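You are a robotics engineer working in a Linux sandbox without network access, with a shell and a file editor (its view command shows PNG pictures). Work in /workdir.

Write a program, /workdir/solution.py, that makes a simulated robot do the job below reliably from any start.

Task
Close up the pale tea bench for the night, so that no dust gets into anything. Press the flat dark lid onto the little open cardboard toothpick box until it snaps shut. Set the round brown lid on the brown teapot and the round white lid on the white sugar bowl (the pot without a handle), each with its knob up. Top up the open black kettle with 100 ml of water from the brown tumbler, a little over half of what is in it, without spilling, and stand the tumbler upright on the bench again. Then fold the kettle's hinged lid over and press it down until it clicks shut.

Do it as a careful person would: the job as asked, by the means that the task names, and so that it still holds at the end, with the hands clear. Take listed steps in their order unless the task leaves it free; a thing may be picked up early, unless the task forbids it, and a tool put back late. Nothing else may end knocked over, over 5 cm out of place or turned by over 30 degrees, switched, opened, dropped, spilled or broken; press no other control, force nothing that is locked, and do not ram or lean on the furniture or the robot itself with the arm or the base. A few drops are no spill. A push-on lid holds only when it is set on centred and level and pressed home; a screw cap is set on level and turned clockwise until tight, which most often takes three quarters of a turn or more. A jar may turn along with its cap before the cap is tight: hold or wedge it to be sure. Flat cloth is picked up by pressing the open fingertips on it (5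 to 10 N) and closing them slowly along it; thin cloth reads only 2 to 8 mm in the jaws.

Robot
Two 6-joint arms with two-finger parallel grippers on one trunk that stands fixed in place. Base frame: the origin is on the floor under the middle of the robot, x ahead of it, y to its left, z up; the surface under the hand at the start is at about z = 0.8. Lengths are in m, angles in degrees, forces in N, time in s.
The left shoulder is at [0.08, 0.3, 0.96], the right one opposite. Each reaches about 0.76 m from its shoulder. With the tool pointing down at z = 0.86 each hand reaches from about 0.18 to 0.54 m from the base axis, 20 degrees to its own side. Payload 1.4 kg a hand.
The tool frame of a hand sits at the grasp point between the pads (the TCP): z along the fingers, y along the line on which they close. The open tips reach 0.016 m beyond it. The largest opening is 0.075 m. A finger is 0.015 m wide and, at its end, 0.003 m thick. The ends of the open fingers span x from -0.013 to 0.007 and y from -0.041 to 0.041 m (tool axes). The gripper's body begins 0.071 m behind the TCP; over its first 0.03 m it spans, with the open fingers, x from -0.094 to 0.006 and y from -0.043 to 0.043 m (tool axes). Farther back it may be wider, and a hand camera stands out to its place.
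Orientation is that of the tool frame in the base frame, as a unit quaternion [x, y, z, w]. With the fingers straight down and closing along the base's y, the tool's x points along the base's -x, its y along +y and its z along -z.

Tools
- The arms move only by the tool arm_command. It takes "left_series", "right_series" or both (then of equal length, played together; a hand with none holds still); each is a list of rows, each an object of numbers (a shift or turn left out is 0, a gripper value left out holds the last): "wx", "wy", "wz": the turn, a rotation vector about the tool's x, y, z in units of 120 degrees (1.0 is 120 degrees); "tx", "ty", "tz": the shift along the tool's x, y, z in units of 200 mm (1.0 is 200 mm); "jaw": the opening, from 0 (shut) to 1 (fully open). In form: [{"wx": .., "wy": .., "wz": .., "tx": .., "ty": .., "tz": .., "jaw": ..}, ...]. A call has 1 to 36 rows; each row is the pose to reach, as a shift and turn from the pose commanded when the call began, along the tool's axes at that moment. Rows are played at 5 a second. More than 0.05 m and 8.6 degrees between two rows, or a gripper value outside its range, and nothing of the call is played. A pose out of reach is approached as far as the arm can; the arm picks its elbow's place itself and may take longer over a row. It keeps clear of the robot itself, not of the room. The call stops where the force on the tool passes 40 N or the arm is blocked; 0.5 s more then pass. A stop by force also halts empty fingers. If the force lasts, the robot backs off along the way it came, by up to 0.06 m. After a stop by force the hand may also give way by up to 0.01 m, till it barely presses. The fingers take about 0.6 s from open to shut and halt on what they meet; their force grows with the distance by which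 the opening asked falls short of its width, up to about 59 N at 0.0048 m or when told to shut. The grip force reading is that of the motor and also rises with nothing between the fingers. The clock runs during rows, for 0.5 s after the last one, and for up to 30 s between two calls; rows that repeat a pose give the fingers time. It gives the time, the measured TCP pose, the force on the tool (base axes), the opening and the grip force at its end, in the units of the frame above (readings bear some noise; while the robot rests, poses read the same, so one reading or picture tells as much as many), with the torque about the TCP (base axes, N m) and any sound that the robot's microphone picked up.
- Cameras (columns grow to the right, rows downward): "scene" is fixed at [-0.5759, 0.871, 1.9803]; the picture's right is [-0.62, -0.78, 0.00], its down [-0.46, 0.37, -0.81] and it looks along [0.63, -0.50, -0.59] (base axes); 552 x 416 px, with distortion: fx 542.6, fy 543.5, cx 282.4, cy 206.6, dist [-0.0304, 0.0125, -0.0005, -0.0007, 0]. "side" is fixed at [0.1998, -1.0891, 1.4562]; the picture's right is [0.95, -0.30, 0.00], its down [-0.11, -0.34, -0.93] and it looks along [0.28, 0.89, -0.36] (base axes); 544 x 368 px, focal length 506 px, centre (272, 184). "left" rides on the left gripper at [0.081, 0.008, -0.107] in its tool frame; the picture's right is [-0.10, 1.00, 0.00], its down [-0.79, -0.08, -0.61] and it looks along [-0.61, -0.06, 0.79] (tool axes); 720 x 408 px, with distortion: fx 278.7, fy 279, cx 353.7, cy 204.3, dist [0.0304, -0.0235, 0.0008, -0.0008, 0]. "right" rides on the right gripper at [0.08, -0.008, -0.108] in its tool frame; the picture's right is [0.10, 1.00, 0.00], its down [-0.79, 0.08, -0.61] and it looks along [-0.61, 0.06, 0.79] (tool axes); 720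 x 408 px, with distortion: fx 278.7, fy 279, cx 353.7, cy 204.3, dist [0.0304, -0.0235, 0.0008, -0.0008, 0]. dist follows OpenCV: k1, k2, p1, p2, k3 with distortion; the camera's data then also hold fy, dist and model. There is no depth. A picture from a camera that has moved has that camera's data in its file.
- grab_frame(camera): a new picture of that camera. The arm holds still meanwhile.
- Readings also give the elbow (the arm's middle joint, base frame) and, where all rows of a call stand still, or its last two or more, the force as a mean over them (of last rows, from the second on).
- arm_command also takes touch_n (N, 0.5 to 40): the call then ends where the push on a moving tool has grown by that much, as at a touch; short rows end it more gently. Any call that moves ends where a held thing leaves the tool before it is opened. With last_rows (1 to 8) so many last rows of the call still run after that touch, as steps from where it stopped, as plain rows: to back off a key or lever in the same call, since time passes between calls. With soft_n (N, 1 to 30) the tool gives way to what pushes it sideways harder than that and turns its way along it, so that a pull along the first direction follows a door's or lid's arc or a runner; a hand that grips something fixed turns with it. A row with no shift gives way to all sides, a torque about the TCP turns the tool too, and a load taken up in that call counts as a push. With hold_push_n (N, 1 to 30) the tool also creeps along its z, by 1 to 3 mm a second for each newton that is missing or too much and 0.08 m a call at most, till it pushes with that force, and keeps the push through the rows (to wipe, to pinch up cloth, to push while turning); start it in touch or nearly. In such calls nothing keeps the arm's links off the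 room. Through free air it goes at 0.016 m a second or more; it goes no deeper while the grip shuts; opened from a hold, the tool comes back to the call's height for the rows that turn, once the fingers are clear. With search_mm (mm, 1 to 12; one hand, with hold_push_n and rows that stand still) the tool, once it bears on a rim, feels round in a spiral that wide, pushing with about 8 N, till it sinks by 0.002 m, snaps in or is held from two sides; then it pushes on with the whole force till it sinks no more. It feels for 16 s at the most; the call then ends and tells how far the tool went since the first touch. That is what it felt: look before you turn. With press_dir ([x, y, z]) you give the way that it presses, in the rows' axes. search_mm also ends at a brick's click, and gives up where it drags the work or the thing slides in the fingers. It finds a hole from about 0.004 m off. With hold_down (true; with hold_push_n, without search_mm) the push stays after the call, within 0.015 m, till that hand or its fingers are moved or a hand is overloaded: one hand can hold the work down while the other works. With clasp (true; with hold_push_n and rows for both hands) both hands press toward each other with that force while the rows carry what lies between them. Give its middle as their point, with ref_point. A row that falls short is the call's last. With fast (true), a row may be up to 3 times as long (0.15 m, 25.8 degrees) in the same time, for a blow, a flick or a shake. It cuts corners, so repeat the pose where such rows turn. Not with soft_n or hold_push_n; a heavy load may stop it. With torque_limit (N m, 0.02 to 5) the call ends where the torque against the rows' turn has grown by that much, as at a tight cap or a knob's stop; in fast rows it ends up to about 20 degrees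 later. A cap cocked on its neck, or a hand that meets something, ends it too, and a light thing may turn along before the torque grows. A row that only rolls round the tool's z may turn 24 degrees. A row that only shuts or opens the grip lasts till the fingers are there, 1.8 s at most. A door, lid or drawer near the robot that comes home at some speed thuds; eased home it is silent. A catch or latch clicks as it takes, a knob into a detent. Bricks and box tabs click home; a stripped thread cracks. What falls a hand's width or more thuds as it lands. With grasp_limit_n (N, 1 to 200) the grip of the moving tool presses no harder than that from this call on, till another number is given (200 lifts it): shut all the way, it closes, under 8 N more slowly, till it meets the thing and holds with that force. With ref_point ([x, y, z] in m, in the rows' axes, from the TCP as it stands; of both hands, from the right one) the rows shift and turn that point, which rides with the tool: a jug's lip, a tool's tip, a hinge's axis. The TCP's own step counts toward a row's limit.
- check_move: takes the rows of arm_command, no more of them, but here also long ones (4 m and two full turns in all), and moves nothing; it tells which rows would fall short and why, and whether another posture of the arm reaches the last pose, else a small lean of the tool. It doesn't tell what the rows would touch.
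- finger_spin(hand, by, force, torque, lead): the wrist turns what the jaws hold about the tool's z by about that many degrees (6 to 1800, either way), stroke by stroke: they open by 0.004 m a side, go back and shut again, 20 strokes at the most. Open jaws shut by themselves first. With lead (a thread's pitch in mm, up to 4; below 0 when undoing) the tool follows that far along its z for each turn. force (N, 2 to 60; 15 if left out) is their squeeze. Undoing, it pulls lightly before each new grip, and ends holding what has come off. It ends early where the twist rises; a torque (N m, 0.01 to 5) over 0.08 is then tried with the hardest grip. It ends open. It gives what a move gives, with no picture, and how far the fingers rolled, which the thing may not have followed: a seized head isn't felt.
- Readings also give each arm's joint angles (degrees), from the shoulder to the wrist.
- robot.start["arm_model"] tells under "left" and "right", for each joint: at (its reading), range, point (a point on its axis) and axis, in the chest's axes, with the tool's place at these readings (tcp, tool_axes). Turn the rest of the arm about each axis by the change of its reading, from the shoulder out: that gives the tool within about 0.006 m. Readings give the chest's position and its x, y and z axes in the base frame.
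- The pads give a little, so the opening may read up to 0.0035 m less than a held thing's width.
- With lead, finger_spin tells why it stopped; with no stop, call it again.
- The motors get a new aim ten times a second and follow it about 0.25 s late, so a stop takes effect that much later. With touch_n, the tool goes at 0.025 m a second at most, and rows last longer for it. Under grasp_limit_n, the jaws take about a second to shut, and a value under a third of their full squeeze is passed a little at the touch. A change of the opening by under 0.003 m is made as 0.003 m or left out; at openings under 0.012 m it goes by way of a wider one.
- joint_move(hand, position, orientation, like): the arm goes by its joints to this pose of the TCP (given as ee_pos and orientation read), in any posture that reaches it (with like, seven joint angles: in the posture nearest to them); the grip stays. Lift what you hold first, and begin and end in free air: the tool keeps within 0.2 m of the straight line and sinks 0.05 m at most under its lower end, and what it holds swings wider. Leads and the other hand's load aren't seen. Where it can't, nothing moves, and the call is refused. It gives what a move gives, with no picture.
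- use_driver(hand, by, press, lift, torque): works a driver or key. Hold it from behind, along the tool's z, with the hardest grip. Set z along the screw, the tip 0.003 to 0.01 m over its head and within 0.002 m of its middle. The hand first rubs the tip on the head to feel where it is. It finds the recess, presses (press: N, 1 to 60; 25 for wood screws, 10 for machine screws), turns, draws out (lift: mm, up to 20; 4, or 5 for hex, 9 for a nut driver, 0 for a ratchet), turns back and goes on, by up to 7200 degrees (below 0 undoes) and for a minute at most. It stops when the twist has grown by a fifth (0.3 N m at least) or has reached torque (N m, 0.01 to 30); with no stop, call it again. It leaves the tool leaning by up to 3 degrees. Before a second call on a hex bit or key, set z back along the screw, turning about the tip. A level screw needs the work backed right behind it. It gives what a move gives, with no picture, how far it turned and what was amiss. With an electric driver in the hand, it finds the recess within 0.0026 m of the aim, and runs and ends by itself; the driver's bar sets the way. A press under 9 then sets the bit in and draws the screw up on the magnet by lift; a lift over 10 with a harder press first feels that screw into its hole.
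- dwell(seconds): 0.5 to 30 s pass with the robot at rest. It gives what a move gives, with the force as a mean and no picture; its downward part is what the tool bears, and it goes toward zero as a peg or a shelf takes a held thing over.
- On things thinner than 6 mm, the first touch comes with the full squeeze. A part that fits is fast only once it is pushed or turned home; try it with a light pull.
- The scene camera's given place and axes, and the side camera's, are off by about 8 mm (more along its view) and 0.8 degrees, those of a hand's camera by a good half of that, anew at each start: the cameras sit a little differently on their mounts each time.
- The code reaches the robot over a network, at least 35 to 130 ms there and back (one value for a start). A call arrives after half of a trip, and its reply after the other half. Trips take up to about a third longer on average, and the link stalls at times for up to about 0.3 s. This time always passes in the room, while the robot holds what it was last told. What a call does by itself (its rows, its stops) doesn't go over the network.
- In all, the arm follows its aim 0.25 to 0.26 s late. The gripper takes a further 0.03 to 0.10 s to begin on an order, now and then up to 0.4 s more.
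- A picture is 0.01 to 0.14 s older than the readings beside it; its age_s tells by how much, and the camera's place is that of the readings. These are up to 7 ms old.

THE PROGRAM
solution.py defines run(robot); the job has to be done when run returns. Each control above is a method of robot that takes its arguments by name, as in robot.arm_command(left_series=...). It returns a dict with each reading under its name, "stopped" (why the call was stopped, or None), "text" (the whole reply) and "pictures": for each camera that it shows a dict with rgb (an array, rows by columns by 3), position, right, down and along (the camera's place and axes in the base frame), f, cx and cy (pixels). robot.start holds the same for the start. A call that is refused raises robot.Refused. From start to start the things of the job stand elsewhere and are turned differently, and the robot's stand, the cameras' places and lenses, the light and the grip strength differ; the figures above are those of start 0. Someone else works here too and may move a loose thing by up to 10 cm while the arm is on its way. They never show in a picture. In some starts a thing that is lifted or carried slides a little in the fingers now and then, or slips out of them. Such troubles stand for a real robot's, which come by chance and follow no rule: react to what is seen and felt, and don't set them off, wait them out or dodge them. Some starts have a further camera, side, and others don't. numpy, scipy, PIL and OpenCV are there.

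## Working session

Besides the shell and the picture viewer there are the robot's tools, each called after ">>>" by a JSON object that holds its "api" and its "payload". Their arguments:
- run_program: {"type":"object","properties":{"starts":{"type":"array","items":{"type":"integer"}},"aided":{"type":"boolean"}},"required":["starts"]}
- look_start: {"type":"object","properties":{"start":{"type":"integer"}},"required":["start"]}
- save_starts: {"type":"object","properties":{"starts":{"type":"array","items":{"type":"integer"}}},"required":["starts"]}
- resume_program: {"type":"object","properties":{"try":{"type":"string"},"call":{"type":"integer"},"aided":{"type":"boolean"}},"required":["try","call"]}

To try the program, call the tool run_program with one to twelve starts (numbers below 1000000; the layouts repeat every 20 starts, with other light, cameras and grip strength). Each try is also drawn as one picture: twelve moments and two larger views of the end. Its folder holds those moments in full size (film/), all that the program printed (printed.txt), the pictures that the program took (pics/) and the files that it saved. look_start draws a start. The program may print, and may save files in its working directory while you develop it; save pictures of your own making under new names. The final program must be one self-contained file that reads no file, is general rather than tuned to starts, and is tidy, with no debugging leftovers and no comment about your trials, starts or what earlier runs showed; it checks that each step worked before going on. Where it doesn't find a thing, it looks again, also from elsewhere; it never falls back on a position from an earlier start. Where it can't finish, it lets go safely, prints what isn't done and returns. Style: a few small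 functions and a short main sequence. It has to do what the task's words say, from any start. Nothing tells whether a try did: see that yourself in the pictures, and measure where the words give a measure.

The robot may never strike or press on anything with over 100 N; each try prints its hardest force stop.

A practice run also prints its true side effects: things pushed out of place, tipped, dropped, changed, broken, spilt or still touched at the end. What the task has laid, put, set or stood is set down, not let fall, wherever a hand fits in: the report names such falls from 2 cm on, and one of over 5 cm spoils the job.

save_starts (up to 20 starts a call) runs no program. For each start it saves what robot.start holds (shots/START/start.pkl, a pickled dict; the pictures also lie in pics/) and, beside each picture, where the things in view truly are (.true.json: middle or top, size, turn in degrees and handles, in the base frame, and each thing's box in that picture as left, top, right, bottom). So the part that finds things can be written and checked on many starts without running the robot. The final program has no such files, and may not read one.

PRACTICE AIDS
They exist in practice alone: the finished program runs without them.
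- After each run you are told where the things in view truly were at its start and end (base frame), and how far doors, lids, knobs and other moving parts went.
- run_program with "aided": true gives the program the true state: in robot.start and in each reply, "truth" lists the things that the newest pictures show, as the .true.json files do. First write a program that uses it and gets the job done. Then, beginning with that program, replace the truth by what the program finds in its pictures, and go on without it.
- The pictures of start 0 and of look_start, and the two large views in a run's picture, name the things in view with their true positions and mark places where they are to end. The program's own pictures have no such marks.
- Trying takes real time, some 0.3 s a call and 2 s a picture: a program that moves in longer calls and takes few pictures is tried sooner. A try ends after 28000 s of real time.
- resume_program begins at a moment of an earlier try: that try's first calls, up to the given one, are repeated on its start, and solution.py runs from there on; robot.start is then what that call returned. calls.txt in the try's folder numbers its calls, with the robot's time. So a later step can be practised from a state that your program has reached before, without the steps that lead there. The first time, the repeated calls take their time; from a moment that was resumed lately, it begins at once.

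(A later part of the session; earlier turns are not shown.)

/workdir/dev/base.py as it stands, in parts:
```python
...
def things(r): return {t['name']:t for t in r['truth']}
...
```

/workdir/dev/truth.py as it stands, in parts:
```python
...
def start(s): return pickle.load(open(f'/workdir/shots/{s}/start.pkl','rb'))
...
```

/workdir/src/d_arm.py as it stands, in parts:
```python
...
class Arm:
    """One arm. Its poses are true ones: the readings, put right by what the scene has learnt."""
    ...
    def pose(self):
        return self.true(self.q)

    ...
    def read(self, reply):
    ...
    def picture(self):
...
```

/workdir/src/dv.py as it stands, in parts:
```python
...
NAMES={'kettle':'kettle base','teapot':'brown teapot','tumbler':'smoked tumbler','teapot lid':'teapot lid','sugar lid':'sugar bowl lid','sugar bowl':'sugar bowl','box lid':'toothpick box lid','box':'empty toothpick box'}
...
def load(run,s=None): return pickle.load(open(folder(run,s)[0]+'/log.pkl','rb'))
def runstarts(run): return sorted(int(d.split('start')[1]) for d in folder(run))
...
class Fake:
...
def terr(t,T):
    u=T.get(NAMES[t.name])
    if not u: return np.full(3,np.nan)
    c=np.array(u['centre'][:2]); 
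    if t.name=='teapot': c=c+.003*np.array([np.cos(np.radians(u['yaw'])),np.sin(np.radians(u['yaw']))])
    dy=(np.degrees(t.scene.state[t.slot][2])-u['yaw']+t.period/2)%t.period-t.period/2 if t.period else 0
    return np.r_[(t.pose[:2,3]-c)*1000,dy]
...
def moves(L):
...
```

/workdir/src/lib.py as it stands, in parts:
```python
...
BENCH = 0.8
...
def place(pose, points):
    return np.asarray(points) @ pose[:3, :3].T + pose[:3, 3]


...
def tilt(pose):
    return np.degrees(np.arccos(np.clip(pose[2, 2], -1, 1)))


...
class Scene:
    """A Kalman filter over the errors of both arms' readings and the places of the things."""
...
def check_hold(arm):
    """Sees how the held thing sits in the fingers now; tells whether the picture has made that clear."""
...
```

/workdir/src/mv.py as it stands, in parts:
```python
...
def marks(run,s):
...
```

```bash
cd /workdir/runs; grep -v "survey$" 024_start3/notes.txt | awk '{printf "%s\n",$0}' | sed -n '1,14p;50,200p' | cut -c1-150; echo; grep -v "survey$" 024_start5/notes.txt | cut -c1-150
```

```text
24 t44 p7 confirm box lid True [480.6 129.9]
26 t45 p8 confirm box lid True [480.3 130.4]
28 t49 p8 close_on left box lid w61.6 lean31 [ 2.9 -0.6  1.6  0.3 -0.6  0. ]
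33 t55 p9 confirm box False [471.5 -17.8]
42 t74 p12 confirm box False [470.7 -18.3]
51 t93 p15 confirm box False [470.4 -18.6]
60 t112 p18 confirm box False [470.1 -18.8]
69 t130 p21 confirm box False [469.9 -18.8]
78 t150 p24 confirm box False [469.7 -18.9]
88 t172 p27 check_hold True [-0.7 -0.5 -0.5 -0.   0.2  0.2]
99 t181 p27 lower -1.5 [ 0.2 -0.9 -1.5 -0.2 -0.1 -0.2] [ 0.4 -0.2  7.6]
102 t186 p27 let_go
108 t197 p29 confirm box lid True [479.8 127.6]
110 t198 p30 confirm box lid True [479.6 128.2]
371 t675 p96 confirm teapot lid True [ 482. -361.]
373 t678 p96 close_on right teapot lid w14.6 lean46 [ 1.8 -0.7  1.9 -0.2 -0.1 -0.1]
379 t688 p97 confirm teapot True [ 674.1 -330.1]
380 t688 p98 check_hold True [-0.1 -1.   0.   0.3  0.1 -0.2]
391 t698 p98 lower 0.4 [ 2.7  0.5  0.5 -0.  -1.   0.1] [-8.7  0.1 -0.4]
394 t703 p98 let_go
399 t721 p99 confirm sugar lid True [ 474.9 -147.5]
402 t724 p100 confirm sugar lid True [ 475.3 -147.1]
405 t728 p100 close_on right sugar lid w18.6 lean51 [ 2.4  0.4  0.6  0.  -0.3 -0.1]
421 t765 p103 confirm sugar lid False [ 503.6 -142.4]
433 t795 p106 confirm sugar lid True [460.8 -99.3]
436 t798 p107 confirm sugar lid True [460.7 -99.5]
439 t803 p107 close_on right sugar lid w18.4 lean51 [ 2.6  1.2  1.   0.1 -0.1  0. ]
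445 t811 p108 confirm sugar bowl True [ 675.8 -146.7]
446 t811 p109 check_hold True [ 0.3 -1.1 -0.3  0.2  0.5 -0.2]
457 t821 p109 lower 0.7 [ 1.1 -0.1  0.8  0.2 -0.3 -0. ] [1.4 0.2 1.9]
460 t826 p109 let_go
464 t839 p110 measure_water 179.9
470 t851 p111 confirm tumbler True [630.  231.8]
473 t853 p112 confirm tumbler True [630.  232.8]
476 t858 p112 close_on left tumbler w65.8 lean70 [ 1.1 -0.6  0.  -0.   0.  -0.1]
480 t863 p113 pour TROUBLE the left arm was stopped: stopped in row 5 (left hand): the held thing left the tool; the commanded pose is now the measure
492 t891 p116 measure_water 176.8
496 t901 p117 confirm tumbler True [625.9 237.5]
499 t904 p118 confirm tumbler True [625.7 238.3]
501 t907 p118 close_on left tumbler w65.3 lean70 [ 0.9 -0.5  0.8 -0.   0.1 -0.2]
508 t923 p120 check_hold True [ 0.  0.  0. -0.  0.  0.]
512 t929 p121 check_hold True [ 0.   0.1 -0.  -0.   0.   0. ]
516 t932 p122 check_hold True [ 0.   0.1 -0.  -0.   0.   0. ]
525 t950 p122 pour 70 76.4
527 t953 p123 check_hold True [-0.5  0.9  2.2 -0.1 -1.   0.6]
541 t965 p123 lower -0.8 [ 4.2 -1.8 -0.8 -0.4 -0.9  0.2] [-0.4  0.   2.1]
544 t970 p123 let_go
548 t978 p125 measure_water 58.6
553 t995 p126 lid_seen False
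560 t1006 p126 close_on left kettle w22.6 lean91 [ 0.4  0.5  1.5 -0.  -0.3 -0.2]
563 t1020 p126 press True heard: click
566 t1024 p126 let_go
567 t1024 p127 lid_seen False
572 t1038 p128 lid_seen False
575 t1044 p128 close_on left kettle w23.0 lean70 [1.  3.4 0.6 0.7 0.  0.1]
577 t1046 p128 press True heard: click
580 t1051 p128 let_go
581 t1051 p129 lid_seen True

24 t46 p7 confirm box lid True [432.  179.4]
27 t49 p8 confirm box lid True [431.8 180. ]
30 t54 p8 close_on left box lid w36.9 lean15 [-0.8  0.7 -1.4  0.4  0.2  0.1]
36 t62 p9 confirm box True [422.8  50.3]
37 t62 p10 check_hold True [ 0.1 -0.6  0.   0.2 -0.1 -0.3]
45 t74 p10 hook_on 6.5 [-6.   3.6  4.9]
49 t79 p10 press True heard: snap
52 t84 p10 let_go
57 t100 p11 confirm teapot lid True [ 399.2 -205.7]
59 t102 p12 confirm teapot lid True [ 398.8 -205.8]
64 t109 p12 close_on right teapot lid w14.8 lean30 [ 0.8 -0.3  1.4  0.2 -0.2  0.2]
68 t117 p13 confirm teapot True [ 583.1 -280.5]
69 t117 p14 check_hold True [-0.4  0.1 -0.1 -0.  -0.3  0. ]
79 t127 p14 lower -1.6 [ 1.4 -0.2 -1.6  0.1 -0.6 -0. ] [1.  0.5 3.1]
82 t132 p14 let_go
86 t148 p15 confirm sugar lid True [417.  -56.1]
89 t151 p16 confirm sugar lid False [416.9 -56.1]
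95 t169 p17 confirm sugar lid True [417.2 -55.9]
98 t172 p18 confirm sugar lid True [416.9 -56.2]
103 t180 p18 close_on right sugar lid w18.6 lean40 [ 1.6  0.7  0.6  0.1 -0.2 -0.1]
108 t186 p19 confirm sugar bowl True [580.9 -71.9]
109 t186 p20 check_hold False [0. 0. 0. 0. 0. 0.]
112 t190 p22 check_hold True [-0.6 -0.2  0.2  0.3 -0.5 -0.2]
112 t190 p22 inspect
115 t195 p23 confirm sugar bowl True [580.6 -72. ]
116 t195 p24 check_hold False [0. 0. 0. 0. 0. 0.]
126 t204 p24 lower 6.5 [ 0.7  0.9  6.5  0.1 -0.2  0. ] [-0.4  0.1  2. ]
130 t208 p25 confirm sugar bowl True [580.3 -71.9]
131 t208 p26 check_hold False [0. 0. 0. 0. 0. 0.]
134 t212 p28 check_hold True [-0.1  0.   0.2  0.1 -0.1 -0.1]
134 t212 p28 inspect
137 t217 p29 confirm sugar bowl True [579.9 -72.1]
138 t217 p30 check_hold False [0. 0. 0. 0. 0. 0.]
147 t226 p30 lower -0.6 [ 1.8  0.9 -0.5  0.2 -0.6  0. ] [1.3 0.3 3.7]
150 t231 p30 let_go
154 t245 p31 measure_water 181.1
157 t254 p32 confirm tumbler True [582.7 281. ]
160 t256 p33 confirm tumbler True [582.5 281.3]
163 t261 p33 close_on left tumbler w65.7 lean70 [ 1.3 -0.4  1.   0.  -0.1 -0.1]
167 t267 p34 pour TROUBLE the left arm was stopped: stopped in row 6 (left hand): the held thing left the tool; the commanded pose is now the measured
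179 t295 p37 measure_water 180.9
182 t304 p38 confirm tumbler True [580.5 278.8]
185 t307 p39 confirm tumbler True [580.4 278.5]
189 t313 p39 close_on left tumbler w64.6 lean70 [ 1.2  0.5  0.7  0.  -0.   0.1]
196 t330 p41 check_hold True [-0.   0.4  0.  -0.1 -0.   0.1]
200 t336 p42 check_hold True [ 0. -0. -0.  0.  0. -0.]
204 t339 p43 check_hold True [-0.  -0.1  0.1  0.  -0.  -0. ]
214 t359 p43 pour 50 76.2
216 t363 p44 check_hold True [ 0.   0.1 -0.  -0.   0.   0. ]
227 t373 p44 lower 0.0 [ 4.2  0.5  0.2 -0.1 -1.1  0.3] [-5.9  0.5  2.1]
230 t378 p44 let_go
234 t387 p46 measure_water 64.6
239 t405 p47 lid_seen True
242 t412 p47 close_on left kettle w23.2 lean89 [1.  0.5 0.9 0.3 0.1 0.2]
245 t426 p47 press True heard: click
248 t430 p47 let_go
249 t430 p48 lid_seen True
```

```bash
cd /workdir/src; cat tr.py rel.py mv.py; python3 tr.py 24 3 "sugar lid" tumbler | tail -70
```

```text
"tr.py run start [names]: changes of the truth through a run"
from dv import *
L=load(*sys.argv[1:3]); last={}; n=0; p=0; held=None
for name,kw,q in L:
    if name=='mark': held=q['thing']; continue
    n+=name!='start'; p+=name=='grab_frame'
    for t in q.get('truth',[]) or []:
        if 'centre' not in t: continue
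        k=t['name']; v=np.r_[np.array(t['centre'])*1000,t.get('yaw',0),t.get('tilt',0)]
        if len(sys.argv)>3 and not any(s in k for s in sys.argv[3:]): continue
        if k in last and np.abs(v-last[k]).max()>.5: print(n,'p%d'%p,k,v,v-last[k])
        last[k]=v
"rel.py run start from to lidname basename: true relative pose through calls"
from dv import *
run,s,i,j,ln,bn=sys.argv[1:7]; T={}
for n,a,kw,q in moves(load(run,s)):
    for t in q.get('truth',[]) or []: T[t['name']]=t
    if int(i)<=n<=int(j):
        l,b=T[NAMES[ln]],T[NAMES[bn]]
        print(n,a.side[0],(np.array(l['centre'])-b['centre'])*1000,(l['yaw']-b['yaw']+90)%180-90,l['tilt'],b['tilt'],'| read',a.reading[:3,3]*1000,(gap(a.reading,a.command)*MD)[:3],a.force,[l for l in q['text'].splitlines() if l.startswith('heard')])
"mv.py run start i j k... : pictures with overlays of the marks (state before the picture is used) and after"
from dv import *
def marks(run,s):
    L=load(run,s); r=Fake(L[0][2]); sc=Scene(); arms={x:Arm(r,sc,x) for x in('left','right')}; T={t['name']:t for t in r.start.get('truth',[])}; n=0
    for name,kw,q in L[1:]:
        if name=='mark':
            sc.state=q['state'].copy(); sc.cov=q['cov'].astype(float); n+=1
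            for a,qq,w in zip(sc.arms,q['q'],q['w']): a.q=qq; a.width=w; a.thing=None
            a=arms[q['side']]; a.thing=q['thing'] and sc.things[q['thing']]; a.held=q['held']
            if q['lid']!=sc.lid_angle: sc.swing_lid(q['lid'])
            for k,(st,su,lo,np_) in q['flags'].items():
                t=sc.things[k]; t.stands,t.sure,t.loose=st,su,lo
                if np_>len(t.parts):
                    l,h={'box':('box lid',.013),'teapot':('teapot lid',.087),'sugar bowl':('sugar lid',.058)}[k]; cover(t,sc.things[l],h)
            yield n,sc,a,T
        else:
            for t in q.get('truth',[]) or []: T[t['name']]=t
            if name=='grab_frame': r.frame=q
def overlay(sc,a,g=.5,knob=False):
    v=a.picture(); im=show(v,sc,[t.detail.solids() for t in sc.standing() if t.detail],gamma=g)
    if a.thing: dots(im,v.project(v.outline([place(a.pose,p) for p in a.load],70)[0]),(255,0,0))
    return im
if __name__=='__main__':
    run,s=sys.argv[1:3]; want=list(map(int,sys.argv[3:])); ims=[]
    for n,sc,a,T in marks(run,s):
        if n in want:
            im=overlay(sc,a,knob=True); cv2.putText(im,str(n)+a.side[0],(5,20),0,.7,(255,255,0),2); ims.append(im)
        elif a.bench_colour is None: a.picture()
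    sheet(ims,2)
476 p112 smoked tumbler [631. 230. 865.  90.   1.] [1. 0. 0. 0. 1.]
477 p112 smoked tumbler [630. 230. 866.  90.   1.] [-1.  0.  1.  0.  0.]
478 p112 smoked tumbler [629. 231. 885.  90.   1.] [-1.  1. 19.  0.  0.]
480 p113 smoked tumbler [626. 236. 865.  94.   0.] [ -3.   5. -20.   4.  -1.]
501 p118 smoked tumbler [627. 235. 865.  94.   1.] [ 1. -1.  0.  0.  1.]
502 p118 smoked tumbler [628. 235. 866.  94.   0.] [ 1.  0.  1.  0. -1.]
503 p118 smoked tumbler [627. 236. 888.  94.   1.] [-1.  1. 22.  0.  1.]
505 p119 smoked tumbler [ 618.  239. 1081.   95.    1.] [ -9.   3. 193.   1.   0.]
506 p119 smoked tumbler [ 702.  159. 1071.   28.   42.] [ 84. -80. -10. -67.  41.]
507 p119 smoked tumbler [ 705.  156. 1059.   26.   42.] [  3.  -3. -12.  -2.   0.]
509 p120 smoked tumbler [ 705.  152. 1044.   21.   51.] [  0.  -4. -15.  -5.   9.]
510 p120 smoked tumbler [ 696.  137. 1057.   17.   57.] [ -9. -15.  13.  -4.   6.]
511 p120 smoked tumbler [ 699.  137. 1066.   11.   65.] [ 3.  0.  9. -6.  8.]
513 p121 smoked tumbler [ 697.  136. 1067.    8.   68.] [-2. -1.  1. -3.  3.]
514 p121 smoked tumbler [ 698.  138. 1075.    5.   71.] [ 1.  2.  8. -3.  3.]
515 p121 smoked tumbler [ 697.  136. 1065.    2.   74.] [ -1.  -2. -10.  -3.   3.]
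517 p122 smoked tumbler [ 697.  135. 1065.    0.   75.] [ 0. -1.  0. -2.  1.]
518 p122 smoked tumbler [ 697.  135. 1066.   -1.   76.] [ 0.  0.  1. -1.  1.]
519 p122 smoked tumbler [ 697.  135. 1066.   -2.   77.] [ 0.  0.  0. -1.  1.]
520 p122 smoked tumbler [ 697.  135. 1065.   -2.   77.] [ 0.  0. -1.  0.  0.]
521 p122 smoked tumbler [ 697.  135. 1063.   -2.   77.] [ 0.  0. -2.  0.  0.]
524 p122 smoked tumbler [ 700.  157. 1066.   26.   43.] [  3.  22.   3.  28. -34.]
525 p122 smoked tumbler [ 627.  228. 1066.   93.    2.] [-73.  71.   0.  67. -41.]
526 p122 smoked tumbler [634. 234. 933.  94.   1.] [   7.    6. -133.    1.   -1.]
528 p123 smoked tumbler [626. 235. 901.  95.   1.] [ -8.   1. -32.   1.   0.]
529 p123 smoked tumbler [625. 235. 893.  95.   1.] [-1.  0. -8.  0.  0.]
530 p123 smoked tumbler [624. 235. 882.  95.   2.] [ -1.   0. -11.   0.   1.]
531 p123 smoked tumbler [629. 233. 885.  94.   1.] [ 5. -2.  3. -1. -1.]
532 p123 smoked tumbler [628. 234. 883.  94.   1.] [-1.  1. -2.  0.  0.]
533 p123 smoked tumbler [627. 234. 883.  94.   1.] [-1.  0.  0.  0.  0.]
534 p123 smoked tumbler [624. 235. 878.  94.   2.] [-3.  1. -5.  0.  1.]
535 p123 smoked tumbler [623. 235. 876.  94.   2.] [-1.  0. -2.  0.  0.]
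536 p123 smoked tumbler [624. 235. 875.  94.   1.] [ 1.  0. -1.  0. -1.]
537 p123 smoked tumbler [627. 234. 873.  94.   1.] [ 3. -1. -2.  0.  0.]
538 p123 smoked tumbler [627. 234. 868.  94.   1.] [ 0.  0. -5.  0.  0.]
539 p123 smoked tumbler [627. 235. 866.  94.   1.] [ 0.  1. -2.  0.  0.]
540 p123 smoked tumbler [629. 234. 865.  94.   1.] [ 2. -1. -1.  0.  0.]
541 p123 smoked tumbler [629. 234. 865.  95.   1.] [0. 0. 0. 1. 0.]
543 p123 smoked tumbler [629. 233. 865.  95.   0.] [ 0. -1.  0.  0. -1.]
```

```bash
cd /workdir/src; python3 tr.py 24 3 "sugar bowl lid" | head -20; python3 - <<'E'
from dv import *
for s,i,j in ((3,404,412),(3,476,484),(5,163,170)):
    L=load(24,s)
    for n,a,kw,q in moves(L):
        if i<=n<=j: print(s,n,'t%.1f'%q['time_s'],a.side,len(kw[a.side+'_series']),a.reading[:3,3]*1000,'w%.1f'%(a.width*1000),q[a.side+'_grip_force'],q['stopped'] and q['stopped'][:60],[l for l in q['text'].splitlines() if l.startswith('heard')])
E
python3 mv.py 24 3 9 126 127 128
```

```text
405 p100 sugar bowl lid [ 476. -144.  818.  -65.    0.] [1. 2. 0. 1. 0.]
407 p100 sugar bowl lid [ 473. -146.  839.  -65.    1.] [-3. -2. 21.  0.  1.]
408 p100 sugar bowl lid [ 504. -140.  818.  -48.    0.] [ 31.   6. -21.  17.  -1.]
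419 p102 sugar bowl lid [461. -99. 818. -46.   0.] [-43.  41.   0.   2.   0.]
439 p107 sugar bowl lid [462. -99. 818. -46.   0.] [1. 0. 0. 0. 0.]
441 p107 sugar bowl lid [ 459. -100.  839.  -46.    1.] [-3. -1. 21.  0.  1.]
442 p107 sugar bowl lid [ 632. -153.  958.  -90.    0.] [173. -53. 119. -44.  -1.]
443 p107 sugar bowl lid [ 633. -156.  951.  -91.    0.] [ 1. -3. -7. -1.  0.]
444 p107 sugar bowl lid [ 633. -156.  949.  -91.    0.] [ 0.  0. -2.  0.  0.]
447 p109 sugar bowl lid [ 669. -147.  907.  -91.    1.] [ 36.   9. -42.   0.   1.]
448 p109 sugar bowl lid [ 677. -146.  909.  -92.    1.] [ 8.  1.  2. -1.  0.]
449 p109 sugar bowl lid [ 673. -147.  893.  -92.    0.] [ -4.  -1. -16.   0.  -1.]
450 p109 sugar bowl lid [ 673. -148.  890.  -92.    0.] [ 0. -1. -3.  0.  0.]
451 p109 sugar bowl lid [ 674. -148.  887.  -91.    0.] [ 1.  0. -3.  1.  0.]
452 p109 sugar bowl lid [ 675. -147.  883.  -91.    0.] [ 1.  1. -4.  0.  0.]
453 p109 sugar bowl lid [ 674. -147.  882.  -91.    1.] [-1.  0. -1.  0.  1.]
454 p109 sugar bowl lid [ 673. -148.  882.  -91.    1.] [-1. -1.  0.  0.  0.]
455 p109 sugar bowl lid [ 674. -147.  882.  -91.    1.] [1. 1. 0. 0. 0.]
456 p109 sugar bowl lid [ 674. -147.  878.  -91.    1.] [ 0.  0. -4.  0.  0.]
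457 p109 sugar bowl lid [ 674. -147.  876.  -91.    1.] [ 0.  0. -2.  0.  0.]
3 404 t726.1 right 3 [ 472.9 -151.9  827.8] w42.6 0.1 None []
3 405 t728.3 right 4 [ 475.4 -150.7  828.3] w18.6 26.1 None []
3 406 t729.5 right 3 [ 475.7 -150.8  828.3] w18.6 26.7 None []
3 407 t730.6 right 3 [ 473.1 -152.6  849.7] w18.6 26.4 None []
3 408 t732.9 right 10 [ 540.6 -140.3  892.3] w0.0 21.1 stopped in row 5 (right hand): the held thing left the tool; []
3 409 t734.2 right 4 [ 540.6 -140.5  892.3] w0.0 20.4 None []
3 410 t735.8 right 4 [ 540.6 -140.5  892.3] w40.0 0.0 None []
3 411 t740.0 right 18 [ 263.  -298.5 1016.4] w40.0 0.1 None []
3 412 t742.8 left 10 [ 241.4  144.9 1037.3] w74.7 0.0 None []
3 476 t858.1 left 4 [622.4 223.8 903.6] w65.8 50.1 None []
3 477 t859.3 left 3 [622.7 223.3 905.6] w65.8 50.0 None []
3 478 t860.5 left 3 [621.4 225.4 926.6] w65.8 50.3 None []
3 480 t862.6 left 16 [628.5 224.7 986.4] w0.0 37.4 stopped in row 5 (left hand): the held thing left the tool;  []
3 481 t864.0 left 4 [628.2 224.1 986. ] w0.0 37.2 None []
3 482 t865.8 left 4 [628.3 224.2 986. ] w40.0 0.1 None []
3 483 t870.4 left 20 [ 262.8  297.6 1019. ] w40.0 0.1 None []
3 484 t873.3 left 10 [ 237.8  145.6 1038.5] w40.0 0.2 None []
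5 163 t261.2 left 4 [578.7 279.  891.1] w65.7 54.2 None []
5 164 t262.4 left 3 [580.3 279.5 893.5] w65.7 53.8 None []
5 165 t263.6 left 3 [577.6 279.6 918.5] w65.7 54.5 None []
5 167 t266.8 left 16 [ 582.2  280.5 1000.3] w0.0 41.9 stopped in row 6 (left hand): the held thing left the tool;  []
5 168 t268.2 left 4 [ 582.2  280.6 1000.3] w0.0 41.8 None []
5 169 t269.8 left 4 [ 582.2  280.6 1000.3] w39.9 0.1 None []
5 170 t274.0 left 18 [ 261.3  298.3 1015.4] w39.9 0.1 None []
```

View /workdir/view/a.png

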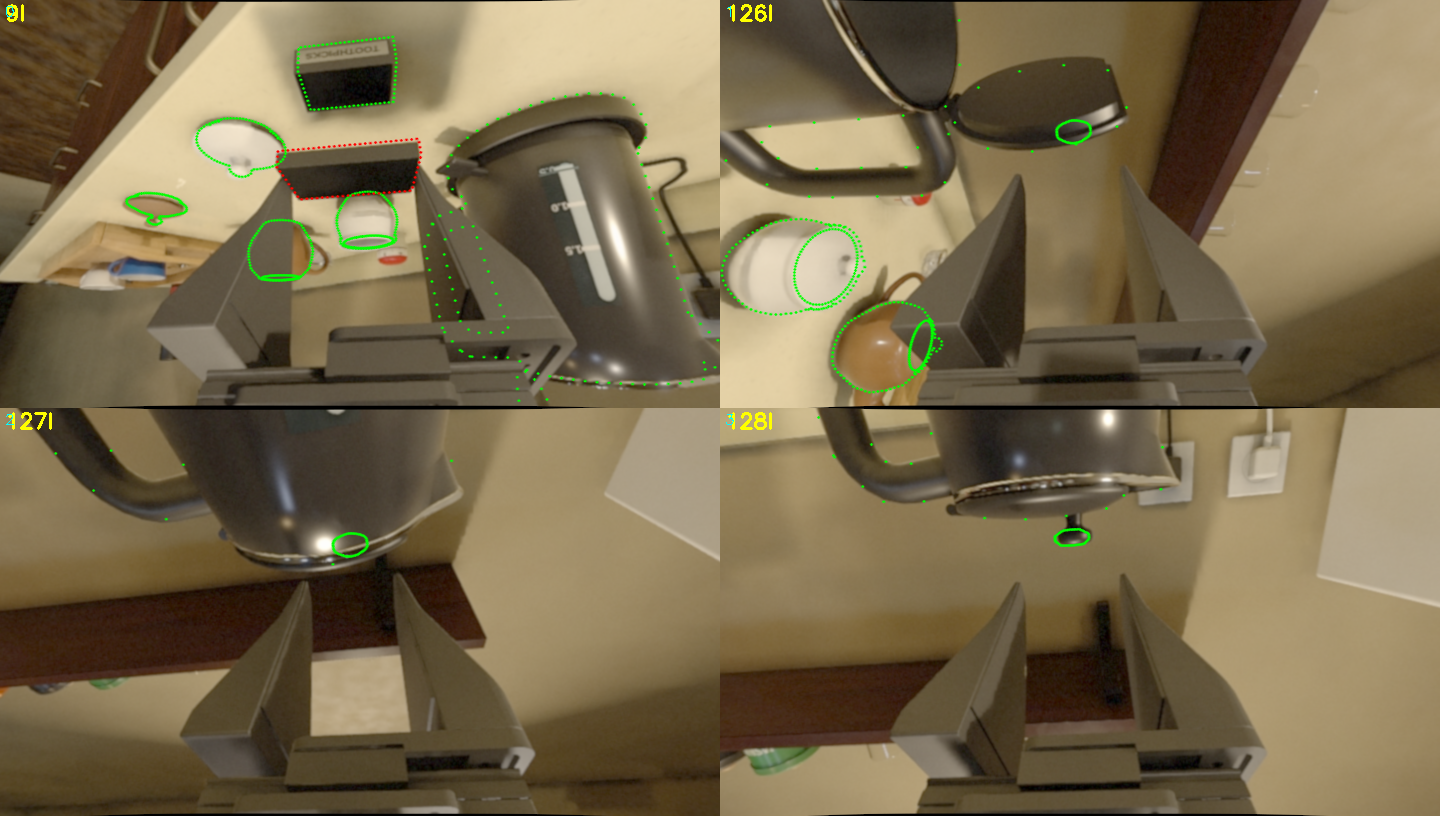

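```bash
cd /workdir/src; cat t15.py; python3 t15.py 24 3 box 9 12 15; python3 t15.py 24 5 "sugar lid" 15 16 17 18; python3 rel.py 24 5 117 128 "sugar lid" "sugar bowl"; python3 mv.py 24 5 16 18 23 24
```

```text
"t15.py run start thing[.d] pics..: fit numbers of track"
from mv import *
import lib
_F=lib.Fit.good
def good(s,*a):
    r=_F(s,*a); print('   q%.2f sh%.2f st%.1f'%(s.quality,s.shown,s.strain),s.step*MD,r); return r
lib.Fit.good=good
name=sys.argv[3]
for n,sc,a,T in marks(*sys.argv[1:3]):
    if a.bench_colour is None: a.picture()
    if str(n) in sys.argv[4:]:
        print(n,end=''); t=sc.things[name.split('.')[0]]
        if name.endswith('.h'): check_hold(a)
        else: sc.track(a.picture(),a,t.detail if name.endswith('.d') else t)
9   q0.58 sh1.00 st5.1 [ 6.3 -6.2  4.2 -0.4 -0.8  0.1] False
12   q0.62 sh1.00 st4.8 [ 7.9 -6.1  2.5 -0.4 -0.4  0.5] False
15   q0.59 sh1.00 st4.6 [ 7.7 -4.9  2.3 -0.3 -0.6  0.3] False
15   q0.71 sh0.93 st1.6 [-1.9  2.6  0.1  0.   0.1  0.1] True
16   q0.63 sh0.91 st1.2 [ 0.4 -0.6 -0.   0.3 -0.3  0. ] True
17   q0.71 sh0.94 st0.6 [-1.1  1.3  0.1 -0.   0.   0. ] True
18   q0.64 sh0.91 st1.5 [ 0.9 -0.8 -0.1  0.3 -0.3  0. ] True
117 r [ 0. -4. 83.] 15.0 1 0 | read [576.3 -72.7 944.9] [ 4.1  3.3 -0.1] [-0.7 -0.3  0.8] []
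118 r [ 5. -2. 76.] 15.0 0 0 | read [580.1 -70.6 938.4] [-0.   3.1 -5.1] [5.6 2.1 1.5] []
119 r [ 0. -3. 61.] 15.0 1 0 | read [575.4 -70.3 923.4] [ 0.3  2.6 -2.3] [-3.8 -1.3  0. ] []
120 r [ 1. -3. 61.] 15.0 1 0 | read [575.8 -70.6 923.4] [ 0.3  2.4 -4.4] [0.5 0.1 1.3] []
121 r [ 1. -3. 56.] 15.0 1 0 | read [576.6 -70.2 918.8] [-0.5  1.8 -4.8] [0.7 0.4 1.9] []
122 r [ 1. -3. 51.] 15.0 0 0 | read [576.5 -70.9 913.2] [-1.2  1.9 -4.2] [0.7 1.1 3.3] []
123 r [ 5. -1. 51.] 15.0 1 0 | read [579.1 -68.4 913. ] [-4.5 -0.5 -9. ] [2.5 0.9 4.6] []
124 r [ 5. -1. 51.] 15.0 1 0 | read [579.4 -70.2 913.6] [-8.1 -1.1 -9.8] [4.9 1.1 0.7] []
125 r [ 2. -3. 51.] 15.0 0 0 | read [576.9 -70.9 913. ] [-9.2 -1.  -9.2] [-7.6 -2.3 -0.5] []
126 r [ 2. -3. 51.] 15.0 0 0 | read [576.3 -69.9 912.8] [-10.   -1.9 -14.1] [-0.4  0.1  2. ] []
127 r [-12.  -8.  60.] 15.0 4 0 | read [564.9 -74.7 922.1] [3.  3.2 6.6] [-4.9 -1.2 -2.4] []
128 r [-18. -10. 115.] 15.0 1 0 | read [557.3 -78.6 978.2] [ 1.4  0.  13.1] [7.2 2.6 0.3] []
```

View /workdir/view/a.png

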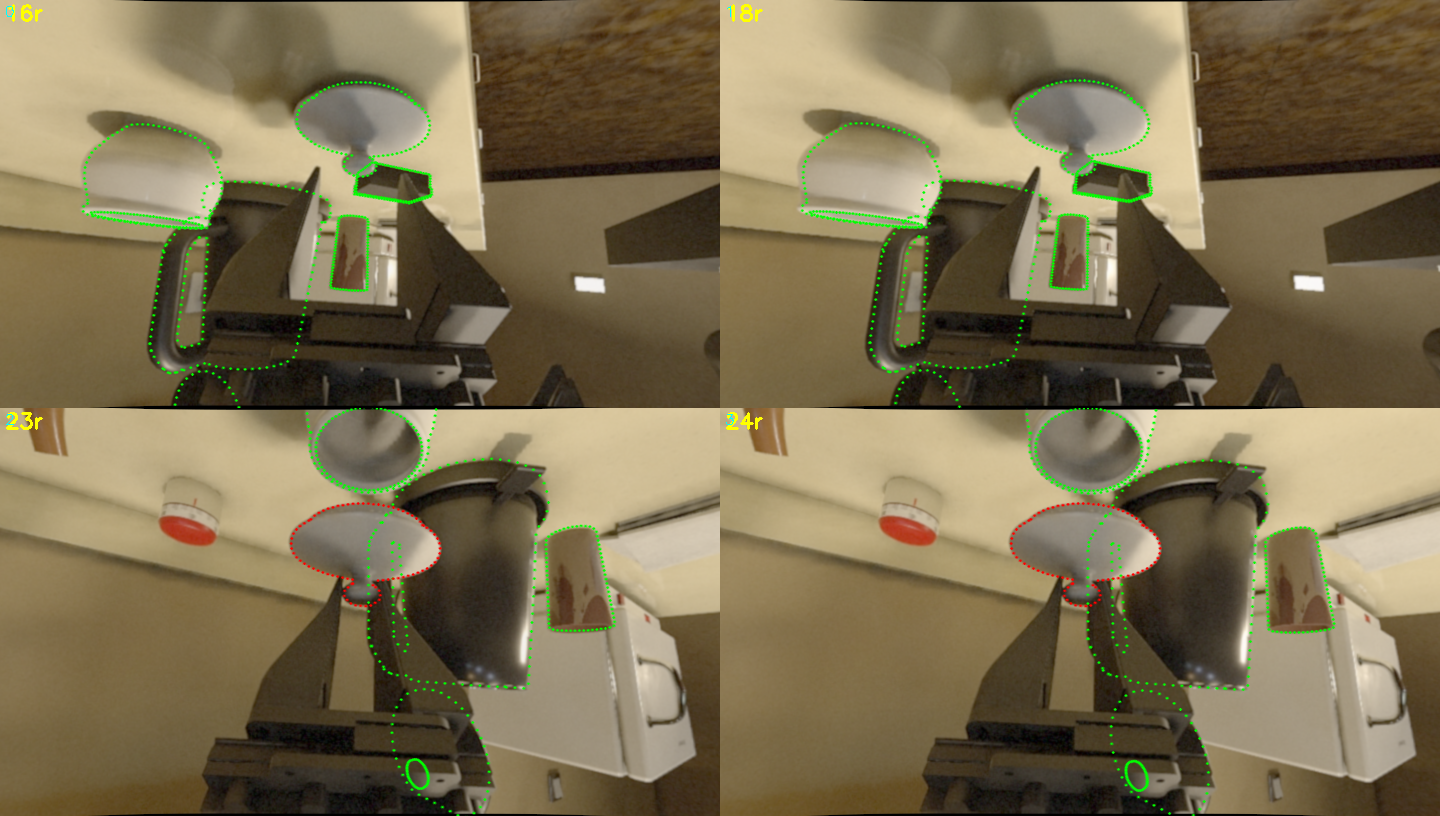

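```bash
cd /workdir/src; cat > t21.py <<'E'
"t21.py run [starts]: estimate minus truth of held lid and base, at hover and at last call before let-go"
from mv import *
def go(run,s):
    L=load(run,s); r=Fake(L[0][2]); sc=Scene(); arms={x:Arm(r,sc,x) for x in('left','right')}; T={t['name']:t for t in r.start.get('truth',[])}; n=0; act=None; out=[]
    for name,kw,q in L[1:]:
        if name=='mark':
            sc.state=q['state'].copy(); act=None
            if q['thing'] and 'lid' in q['thing']: act=arms[q['side']]; act.held=q['held']; nm=q['thing']; k=0
            continue
        n+=1
        for t in q.get('truth',[]) or []: T[t['name']]=t
        if 'left_ee_pos' in q:
            st=sc.state.copy()
            for a in arms.values(): a.read(q)
            if act:
                b={'box lid':'box','teapot lid':'teapot','sugar lid':'sugar bowl'}[nm]; h={'box lid':.004,'teapot lid':.0162,'sugar lid':.018}[nm]
                e=place(act.pose@act.held,Z*h); tl=np.array(T[NAMES[nm]]['centre']); eb=terr(sc.things[b],T)[:2]
                up=(tl[2]-BENCH-h-{'box lid':.013,'teapot lid':.087,'sugar lid':.058}[nm])*1000
                near=norm(tl[:2]-T[NAMES[b]]['centre'][:2])<.012
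                if near and 7<up<20 and k==0:
                    k=1; d=act.pose[:2,2]; d=d/(norm(d)+1e-9); rel=(e-tl)[:2]*1000-eb
                    print(s,n,act.side[0],nm.ljust(10),'lean%2.0f'%(180-tilt(act.pose)),'hd%4.0f'%np.degrees(np.arctan2(d[1],d[0])),'lid',(e-tl)*1000,'base',eb,'rel',rel,'along %.1f across %.1f'%(rel@d,np.cross(np.r_[d,0],np.r_[rel,0])[2]))
for s in (sys.argv[2:] or runstarts(sys.argv[1])): go(sys.argv[1],s)
E
python3 t21.py 24; python3 t21.py 21
```

```text
3 382 r teapot lid lean45 hd  -0 lid [2. 1. 2.] base [ 0.3 -1.1] rel [1.7 2.1] along 1.7 across 2.1
3 449 r sugar lid  lean52 hd  15 lid [2.9 0.7 0.4] base [-0.2 -0.7] rel [3.2 1.5] along 3.4 across 0.6
4 46 l box lid    lean40 hd -50 lid [-1.6 -2.2 -0.4] base [-0.4 -1.1] rel [-1.2 -1. ] along 0.0 across -1.6
4 64 l box lid    lean35 hd -44 lid [-1.  -3.1 -1. ] base [-5.5  0.1] rel [ 4.5 -3.2] along 5.4 across 0.8
4 94 r teapot lid lean29 hd  18 lid [-2.9 -1.1 -1. ] base [-3.7 -3.3] rel [0.7 2.2] along 1.4 across 1.9
4 129 l sugar lid  lean40 hd -29 lid [-0.6 -2.7 -0.7] base [-2.7 -0.8] rel [ 2.  -1.8] along 2.7 across -0.6
5 41 l box lid    lean21 hd -24 lid [3.5 0.9 1.3] base [ 1.8 -1.7] rel [1.7 2.6] along 0.5 across 3.1
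5 73 r teapot lid lean29 hd   1 lid [-1.8 -3.4 -0.3] base [-1.2 -2.3] rel [-0.6 -1.1] along -0.6 across -1.1
5 119 r sugar lid  lean40 hd  30 lid [0.2 1.5 0.1] base [ 0.6 -2. ] rel [-0.4  3.5] along 1.4 across 3.3
5 141 r sugar lid  lean40 hd  30 lid [ 1.  -0.6 -0. ] base [-0.1 -2.1] rel [1.  1.4] along 1.6 across 0.7
6 43 l box lid    lean13 hd -26 lid [-1.4  1.3 -0.1] base [-0.1 -1. ] rel [-1.2  2.2] along -2.1 across 1.5
6 72 r teapot lid lean40 hd  -0 lid [0.3 2.4 0.1] base [-0.6 -1.3] rel [0.9 3.7] along 0.9 across 3.7
6 104 r sugar lid  lean50 hd  15 lid [4.  0.5 2.4] base [-0.5 -0.5] rel [4.5 1. ] along 4.6 across -0.1
6 125 r sugar lid  lean51 hd  15 lid [2.4 0.2 1.8] base [-2.   0.4] rel [ 4.5 -0.2] along 4.3 across -1.4
2 39 l box lid    lean10 hd -67 lid [-0.8 -3.4  1.8] base [-0.4 -2.6] rel [-0.4 -0.9] along 0.6 across -0.7
2 74 r teapot lid lean46 hd  -0 lid [-3.5 -2.1 -1. ] base [-4.5 -2. ] rel [ 0.9 -0.1] along 0.9 across -0.1
2 103 r sugar lid  lean50 hd  15 lid [-2.7  0.4  0.6] base [-3.1 -3.3] rel [0.4 3.6] along 1.3 across 3.4
2 122 r sugar lid  lean51 hd  15 lid [-1.4 -2.  -1.2] base [-4.2 -1.9] rel [ 2.9 -0.1] along 2.7 across -0.8
```

```bash
cd /workdir/src; cat > t22.py <<'E'
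"t22.py run [starts]: at hover pictures, estimate minus truth of lid relative to base"
from mv import *
B={'box lid':'box','teapot lid':'teapot','sugar lid':'sugar bowl'}; H={'box lid':.004,'teapot lid':.0162,'sugar lid':.018}; HB={'box':.01,'teapot':.047,'sugar bowl':.032}
def go(run,s):
    prev=None
    for n,sc,a,T in marks(run,s):
        if a.bench_colour is None: a.picture()
        if not a.thing or a.thing.name not in B: prev=None; continue
        nm=a.thing.name; b=sc.things[B[nm]]; tl=np.array(T[NAMES[nm]]['centre']); tb=np.array(T[NAMES[b.name]]['centre'])
        if norm(tl[:2]-tb[:2])>.09: continue
        if prev is not None and norm(prev-a.q)<1e-3:
            d=a.pose[:2,2]; d=d/(norm(d)+1e-9); R=np.array([[d[0],d[1],0],[-d[1],d[0],0],[0,0,1]])
            f=lambda: R@((place(a.pose@a.held,Z*H[nm])-tl)*1000-np.r_[terr(b,T)[:2],0])
            e0=f(); ok=check_hold(a); print(s,n,a.side[0],nm.ljust(10),'lean%2.0f'%(180-tilt(a.pose)),'before',e0,'after',f(),ok)
        prev=a.q.copy()
if __name__=='__main__':
  for s in (sys.argv[2:] or runstarts(sys.argv[1])): go(sys.argv[1],s)
E
python3 t22.py 24; python3 t22.py 21
```

```text
3 98 r teapot lid lean45 before [-0.4  1.5 -0.6] after [-0.3  0.6 -0.5] True
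3 109 r sugar lid  lean51 before [ 3.1  0.9 -0.4] after [ 2.8 -0.2 -0.5] True
4 10 l box lid    lean30 before [-0.2  1.1  0.8] after [-0.2  1.1  0.8] False
4 11 l box lid    lean30 before [-0.2  1.1  0.8] after [-0.2  1.1  0.8] False
4 14 l box lid    lean30 before [-0.5  0.2  0.9] after [-0.5  0.2  0.9] False
4 19 r teapot lid lean30 before [ 2.2  1.4 -1. ] after [ 0.1 -0.5 -1.1] True
4 23 l sugar lid  lean40 before [ 2.9  0.2 -1. ] after [ 2.5  0.4 -1.2] True
5 10 l box lid    lean14 before [-0.4  1.   1.2] after [-0.5  0.3  1.2] True
5 14 r teapot lid lean29 before [ 0.1 -0.4 -0.3] after [ 0.3 -0.3  0. ] True
5 20 r sugar lid  lean40 before [ 0.2  1.2 -0.7] after [ 0.2  1.2 -0.7] False
5 21 r sugar lid  lean40 before [ 0.2  1.2 -0.7] after [ 0.2  1.2 -0.7] False
5 24 r sugar lid  lean40 before [ 0.9  0.5 -0. ] after [ 0.9  0.5 -0. ] False
5 26 r sugar lid  lean39 before [0.9 0.7 0.1] after [0.9 0.7 0.1] False
5 27 r sugar lid  lean39 before [0.9 0.7 0.1] after [0.9 0.7 0.1] False
5 30 r sugar lid  lean39 before [ 1.5  1.1 -0.1] after [ 1.5  1.1 -0.1] False
6 10 l box lid    lean15 before [-2.4 -1.2  0.9] after [-1.4  0.6  1.5] True
6 14 r teapot lid lean40 before [ 1.9  1.4 -0.3] after [ 1.8  0.7 -0.2] True
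6 18 r sugar lid  lean51 before [ 2.2 -1.1  0.1] after [ 1.7 -0.1  0.2] True
6 20 r sugar lid  lean51 before [5.6 1.1 9. ] after [5.5 1.2 9.1] True
2 10 l box lid    lean 0 before [ 0.9 -0.9  1.7] after [ 0.4 -0.5  1.6] True
2 16 r teapot lid lean46 before [ 1.6 -0.9 -0.7] after [ 1.5 -0.6 -1. ] True
2 20 r sugar lid  lean51 before [ 1.8  2.  -0.5] after [ 2.1  1.  -0. ] True
2 22 r sugar lid  lean51 before [ 2.7  1.4 -1. ] after [ 2.7  1.3 -1. ] True
```

```bash
cd /workdir/runs; grep -v "survey$" 024_start4/notes.txt | cut -c1-150 | head -42; echo; grep -v "survey$" 024_start6/notes.txt | cut -c1-150 | sed -n '14,60p'; cd ../src; python3 rel.py 24 6 100 134 "sugar lid" "sugar bowl" | cut -c1-100
```

```text
24 t44 p7 confirm box lid True [378.8 278.3]
26 t46 p8 confirm box lid True [378.3 278. ]
29 t51 p8 close_on left box lid w61.6 lean30 [ 0.8 -0.7 -0.2  0.3 -0.2  0.1]
35 t59 p9 confirm box True [448.4 224.2]
36 t59 p10 check_hold False [0. 0. 0. 0. 0. 0.]
39 t63 p12 check_hold True [ 0.2 -0.7  0.  -0.1  0.3  0.3]
39 t63 p12 inspect
41 t66 p13 confirm box True [448.6 224.9]
42 t66 p14 check_hold False [0. 0. 0. 0. 0. 0.]
50 t79 p14 hook_on 5.4 [-3.4  1.3  7.2]
59 t91 p14 press False 
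71 t109 p15 press True heard: snap
74 t114 p15 let_go
78 t128 p16 confirm teapot lid True [ 348.7 -182. ]
80 t130 p17 confirm teapot lid True [ 347.8 -181.5]
85 t138 p17 close_on right teapot lid w14.5 lean30 [-0.5  0.8 -1.6  0.1  0.2 -0. ]
90 t148 p18 confirm teapot True [ 525.3 -183.8]
91 t148 p19 check_hold True [ 1.6 -2.3 -0.9  1.7 -0.8  0.2]
102 t160 p19 lower -1.2 [ 1.6  0.6 -1.1  0.2 -0.5 -0. ] [-3.7 -0.6  2.1]
105 t165 p19 let_go
110 t184 p20 confirm sugar lid True [387.5 -16.4]
113 t187 p21 confirm sugar lid True [387.5 -16.7]
119 t196 p21 close_on left sugar lid w18.9 lean40 [-0.   0.4 -1.3  0.1  0.1  0.1]
124 t203 p22 confirm sugar bowl True [527.3  29.2]
125 t203 p23 check_hold True [ 0.3  0.  -0.   0.3 -0.4 -0.3]
139 t218 p23 lower -1.4 [ 0.9 -1.5 -1.4 -0.5 -0.5  0. ] [-3.7  1.8  1.6]
142 t222 p23 let_go
146 t236 p24 measure_water 181.6
152 t248 p25 confirm tumbler True [531.  377.9]
155 t251 p26 confirm tumbler True [531.  379.1]
158 t256 p26 close_on left tumbler w64.6 lean70 [ 1.2  0.9  1.1  0.  -0.4 -0. ]
167 t277 p28 check_hold True [ 0.  -0.1 -0.1  0.   0.  -0. ]
171 t282 p29 check_hold True [ 0.  -0.2 -0.1  0.   0.  -0.1]
175 t286 p30 check_hold True [ 0.  -0.1 -0.1  0.   0.  -0. ]
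185 t308 p30 pour 50 73.8
187 t312 p31 check_hold True [ 0.  -0.3 -0.   0.   0.  -0.1]
195 t320 p31 lower -3.9 [ 1.1 -0.4 -3.9 -0.1 -0.2 -0.1] [ 0.3 -0.6  0.2]
198 t325 p31 let_go
202 t333 p33 measure_water 74.3
207 t351 p34 lid_seen True
210 t358 p34 close_on left kettle w23.0 lean88 [ 1.5 -0.7 -0.3  0.4  0.4 -0. ]
213 t372 p34 press True heard: click

78 t125 p14 lower -1.5 [-0.1  0.6 -1.4  0.  -0.2  0.1] [-12.8  -0.9  -2.4]
81 t130 p14 let_go
86 t149 p15 confirm sugar lid True [459.8  16.1]
89 t152 p16 confirm sugar lid True [459.8  16.1]
96 t161 p16 close_on right sugar lid w18.6 lean51 [-0.3  0.2 -1.1 -0.2 -0.   0. ]
101 t168 p17 confirm sugar bowl True [699.5 -71.5]
102 t168 p18 check_hold True [ 0.1  1.  -0.3  0.  -0.2 -0.2]
114 t181 p18 lower 6.8 [ 1.2  0.7  6.9  0.3 -0.4 -0.2] [-13.1  -5.1  -0.8]
117 t184 p19 confirm sugar bowl True [698.  -70.6]
118 t184 p20 check_hold True [ 0.1 -0.  -0.2  0.2  0.4 -0.3]
131 t196 p20 lower 3.2 [ 1.4 -0.1  3.3  0.1 -0.6 -0.1] [10.7  4.5 -0.3]
134 t201 p20 let_go
138 t216 p21 measure_water 181.1
142 t226 p22 confirm tumbler True [629.8 331.4]
145 t229 p23 confirm tumbler True [630.  331.5]
148 t234 p23 close_on left tumbler w65.4 lean70 [ 0.8  0.5  1.8 -0.1 -0.4 -0.2]
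155 t250 p25 check_hold True [ 0.   0.  -0.1 -0.   0.  -0. ]
159 t256 p26 check_hold True [ 0.  -0.1 -0.   0.   0.  -0. ]
163 t259 p27 check_hold True [ 0.  0. -0. -0.  0.  0.]
173 t278 p27 pour 65 73.9
175 t281 p28 check_hold True [ 0.1  0.1 -0.1 -0.   0.1 -0. ]
186 t292 p28 lower -0.2 [ 3.9 -0.  -0.1  0.  -1.  -0.1] [-4.   1.   2.1]
189 t296 p28 let_go
193 t306 p30 measure_water 82.3
198 t325 p31 lid_seen True
208 t340 p31 close_on left kettle w23.2 lean89 [ 0.2  0.3  1.   0.1 -0.4 -0.1]
211 t354 p31 press True heard: click
214 t359 p31 let_go
215 t359 p32 lid_seen False
220 t371 p33 lid_seen True
229 t385 p33 close_on left kettle w23.2 lean69 [-1.7  0.1  0.4 -0.   0.7 -0.1]
231 t387 p33 press True heard: click
234 t392 p33 let_go
235 t392 p34 lid_seen True
100 r [-41.  -7. 119.] -76.0 0 0 | read [652.9 -75.1 976.5] [ 2.8 -2.6 -1.6] [-0.9  0.5  1. ] []
103 r [-2. -3. 78.] -77.0 0 0 | read [692.4 -69.3 935.8] [ 3.4 -1.8  0.6] [-7.3 -2.6 -1. ] []
104 r [-3. -4. 62.] -76.0 1 0 | read [693.2 -69.6 921.8] [2.4 0.  7. ] [8.8 3.9 0.6] []
105 r [-5. -4. 52.] -76.0 2 0 | read [690.5 -70.1 911.3] [ 4.1  2.4 17. ] [14.5  5.9 -0.5] []
106 r [ 0. -3. 56.] -76.0 0 0 | read [693.6 -67.7 914.6] [ 2.6  2.5 13.9] [ 8.1  3.2 -0.3] []
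107 r [-1. -3. 53.] -76.0 0 0 | read [692.5 -66.5 912.1] [ 2.3  1.3 16.3] [ 5.8  1.7 -1.1] []
108 r [-2. -3. 51.] -76.0 0 0 | read [691.9 -68.8 909.4] [ 2.6  2.6 13.9] [-10.7  -3.6  -3.8] []
109 r [-1. -2. 51.] -76.0 0 0 | read [692.9 -66.9 909.8] [2.  1.9 8.6] [11.3  4.3  0.7] []
110 r [-1. -3. 52.] -76.0 0 0 | read [692.2 -67.7 910.3] [2. 2. 3.] [ 3.5  1.1 -0.1] []
111 r [ 1. -2. 51.] -76.0 0 0 | read [694.6 -67.  909.2] [-0.5  1.5 -0.9] [7.8 2.9 1.5] []
112 r [-1. -2. 51.] -76.0 0 0 | read [692.6 -67.6 908.5] [-1.   1.5 -0.3] [-5.4 -2.  -2.1] []
113 r [-1. -3. 51.] -76.0 0 0 | read [692.3 -67.6 908.3] [-1.2  1.5 -5.1] [-4.2 -0.9 -1.4] []
114 r [ 0. -2. 51.] -76.0 0 0 | read [693.  -67.1 908. ] [-2.2  1.  -9.8] [-13.1  -5.1  -0.8] []
115 r [-7. -5. 65.] -76.0 3 0 | read [688.8 -67.2 925.1] [2.6 1.3 3.1] [-10.4  -4.5  -2.1] []
116 r [-35. -13. 122.] -76.0 0 0 | read [656.1 -77.7 975. ] [-0.8  1.2  3.1] [11.6  5.4  2.4] []
119 r [-5. -2. 81.] -76.0 0 0 | read [688.4 -67.  939. ] [ 0.4  2.2 -1.4] [-7.7 -2.7 -0.7] []
120 r [-5. -1. 66.] -76.0 1 0 | read [689.2 -66.4 924.1] [0.6 2.4 0.2] [-8.8 -3.7 -1.1] []
121 r [-5.  0. 51.] -76.0 2 0 | read [689.8 -66.  909.6] [0.3 2.2 9.3] [11.6  4.4  1.6] []
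122 r [-5.  0. 51.] -76.0 1 0 | read [689.3 -65.8 909.3] [0.4 1.8 9.6] [8.  3.3 1.3] []
123 r [-3.  1. 51.] -76.0 0 0 | read [690.9 -65.7 909.9] [-0.9  1.3  4.1] [14.8  5.6  0.9] []
124 r [-4.  0. 50.] -76.0 0 0 | read [688.4 -64.7 909. ] [ 0.2 -0.3  4.9] [-3.5 -1.6 -1.1] []
125 r [-6.  0. 58.] -76.0 1 0 | read [687.9 -66.4 914.9] [ 1.8 -0.2 -1.1] [-9.  -2.8 -2.2] []
126 r [-5.  0. 56.] -76.0 1 0 | read [688.7 -66.3 914. ] [ 2.6 -0.2 -0.2] [-8.1 -2.9 -1.4] []
127 r [-4.  0. 54.] -76.0 1 0 | read [689.4 -65.6 911.1] [ 2.7 -0.9 -2.2] [-8.4 -2.8 -1.1] []
128 r [ 0.  2. 49.] -76.0 1 1 | read [694.3 -64.2 908.2] [-2.  -3.  -4.3] [9.4 3.6 2.5] []
129 r [ 0.  0. 44.] -76.0 1 0 | read [691.  -66.4 902.9] [-3.4 -2.9  1. ] [ 2.   0.6 -1.5] []
130 r [ 0.  0. 44.] -76.0 1 0 | read [690.9 -66.5 902.7] [-4.8 -2.7 -3.9] [10.5  3.6  0.7] []
131 r [ 0.  0. 44.] -76.0 1 0 | read [690.6 -66.5 902.5] [-6.  -2.6 -8.7] [10.7  4.5 -0.3] []
132 r [ 1.  0. 44.] -76.0 1 0 | read [691.  -66.5 902.8] [-0.4  0.  -0.3] [11.3  4.4  1. ] []
133 r [ 0.  0. 44.] -76.0 0 0 | read [690.5 -65.8 902.3] [ 0.1 -0.7  0.2] [3.6 1.9 1.5] []
134 r [ 0.  0. 44.] -76.0 0 0 | read [644.8 -80.5 928.8] [ 0.4  1.3 10.9] [11.6  4.6 -0.5] []
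```

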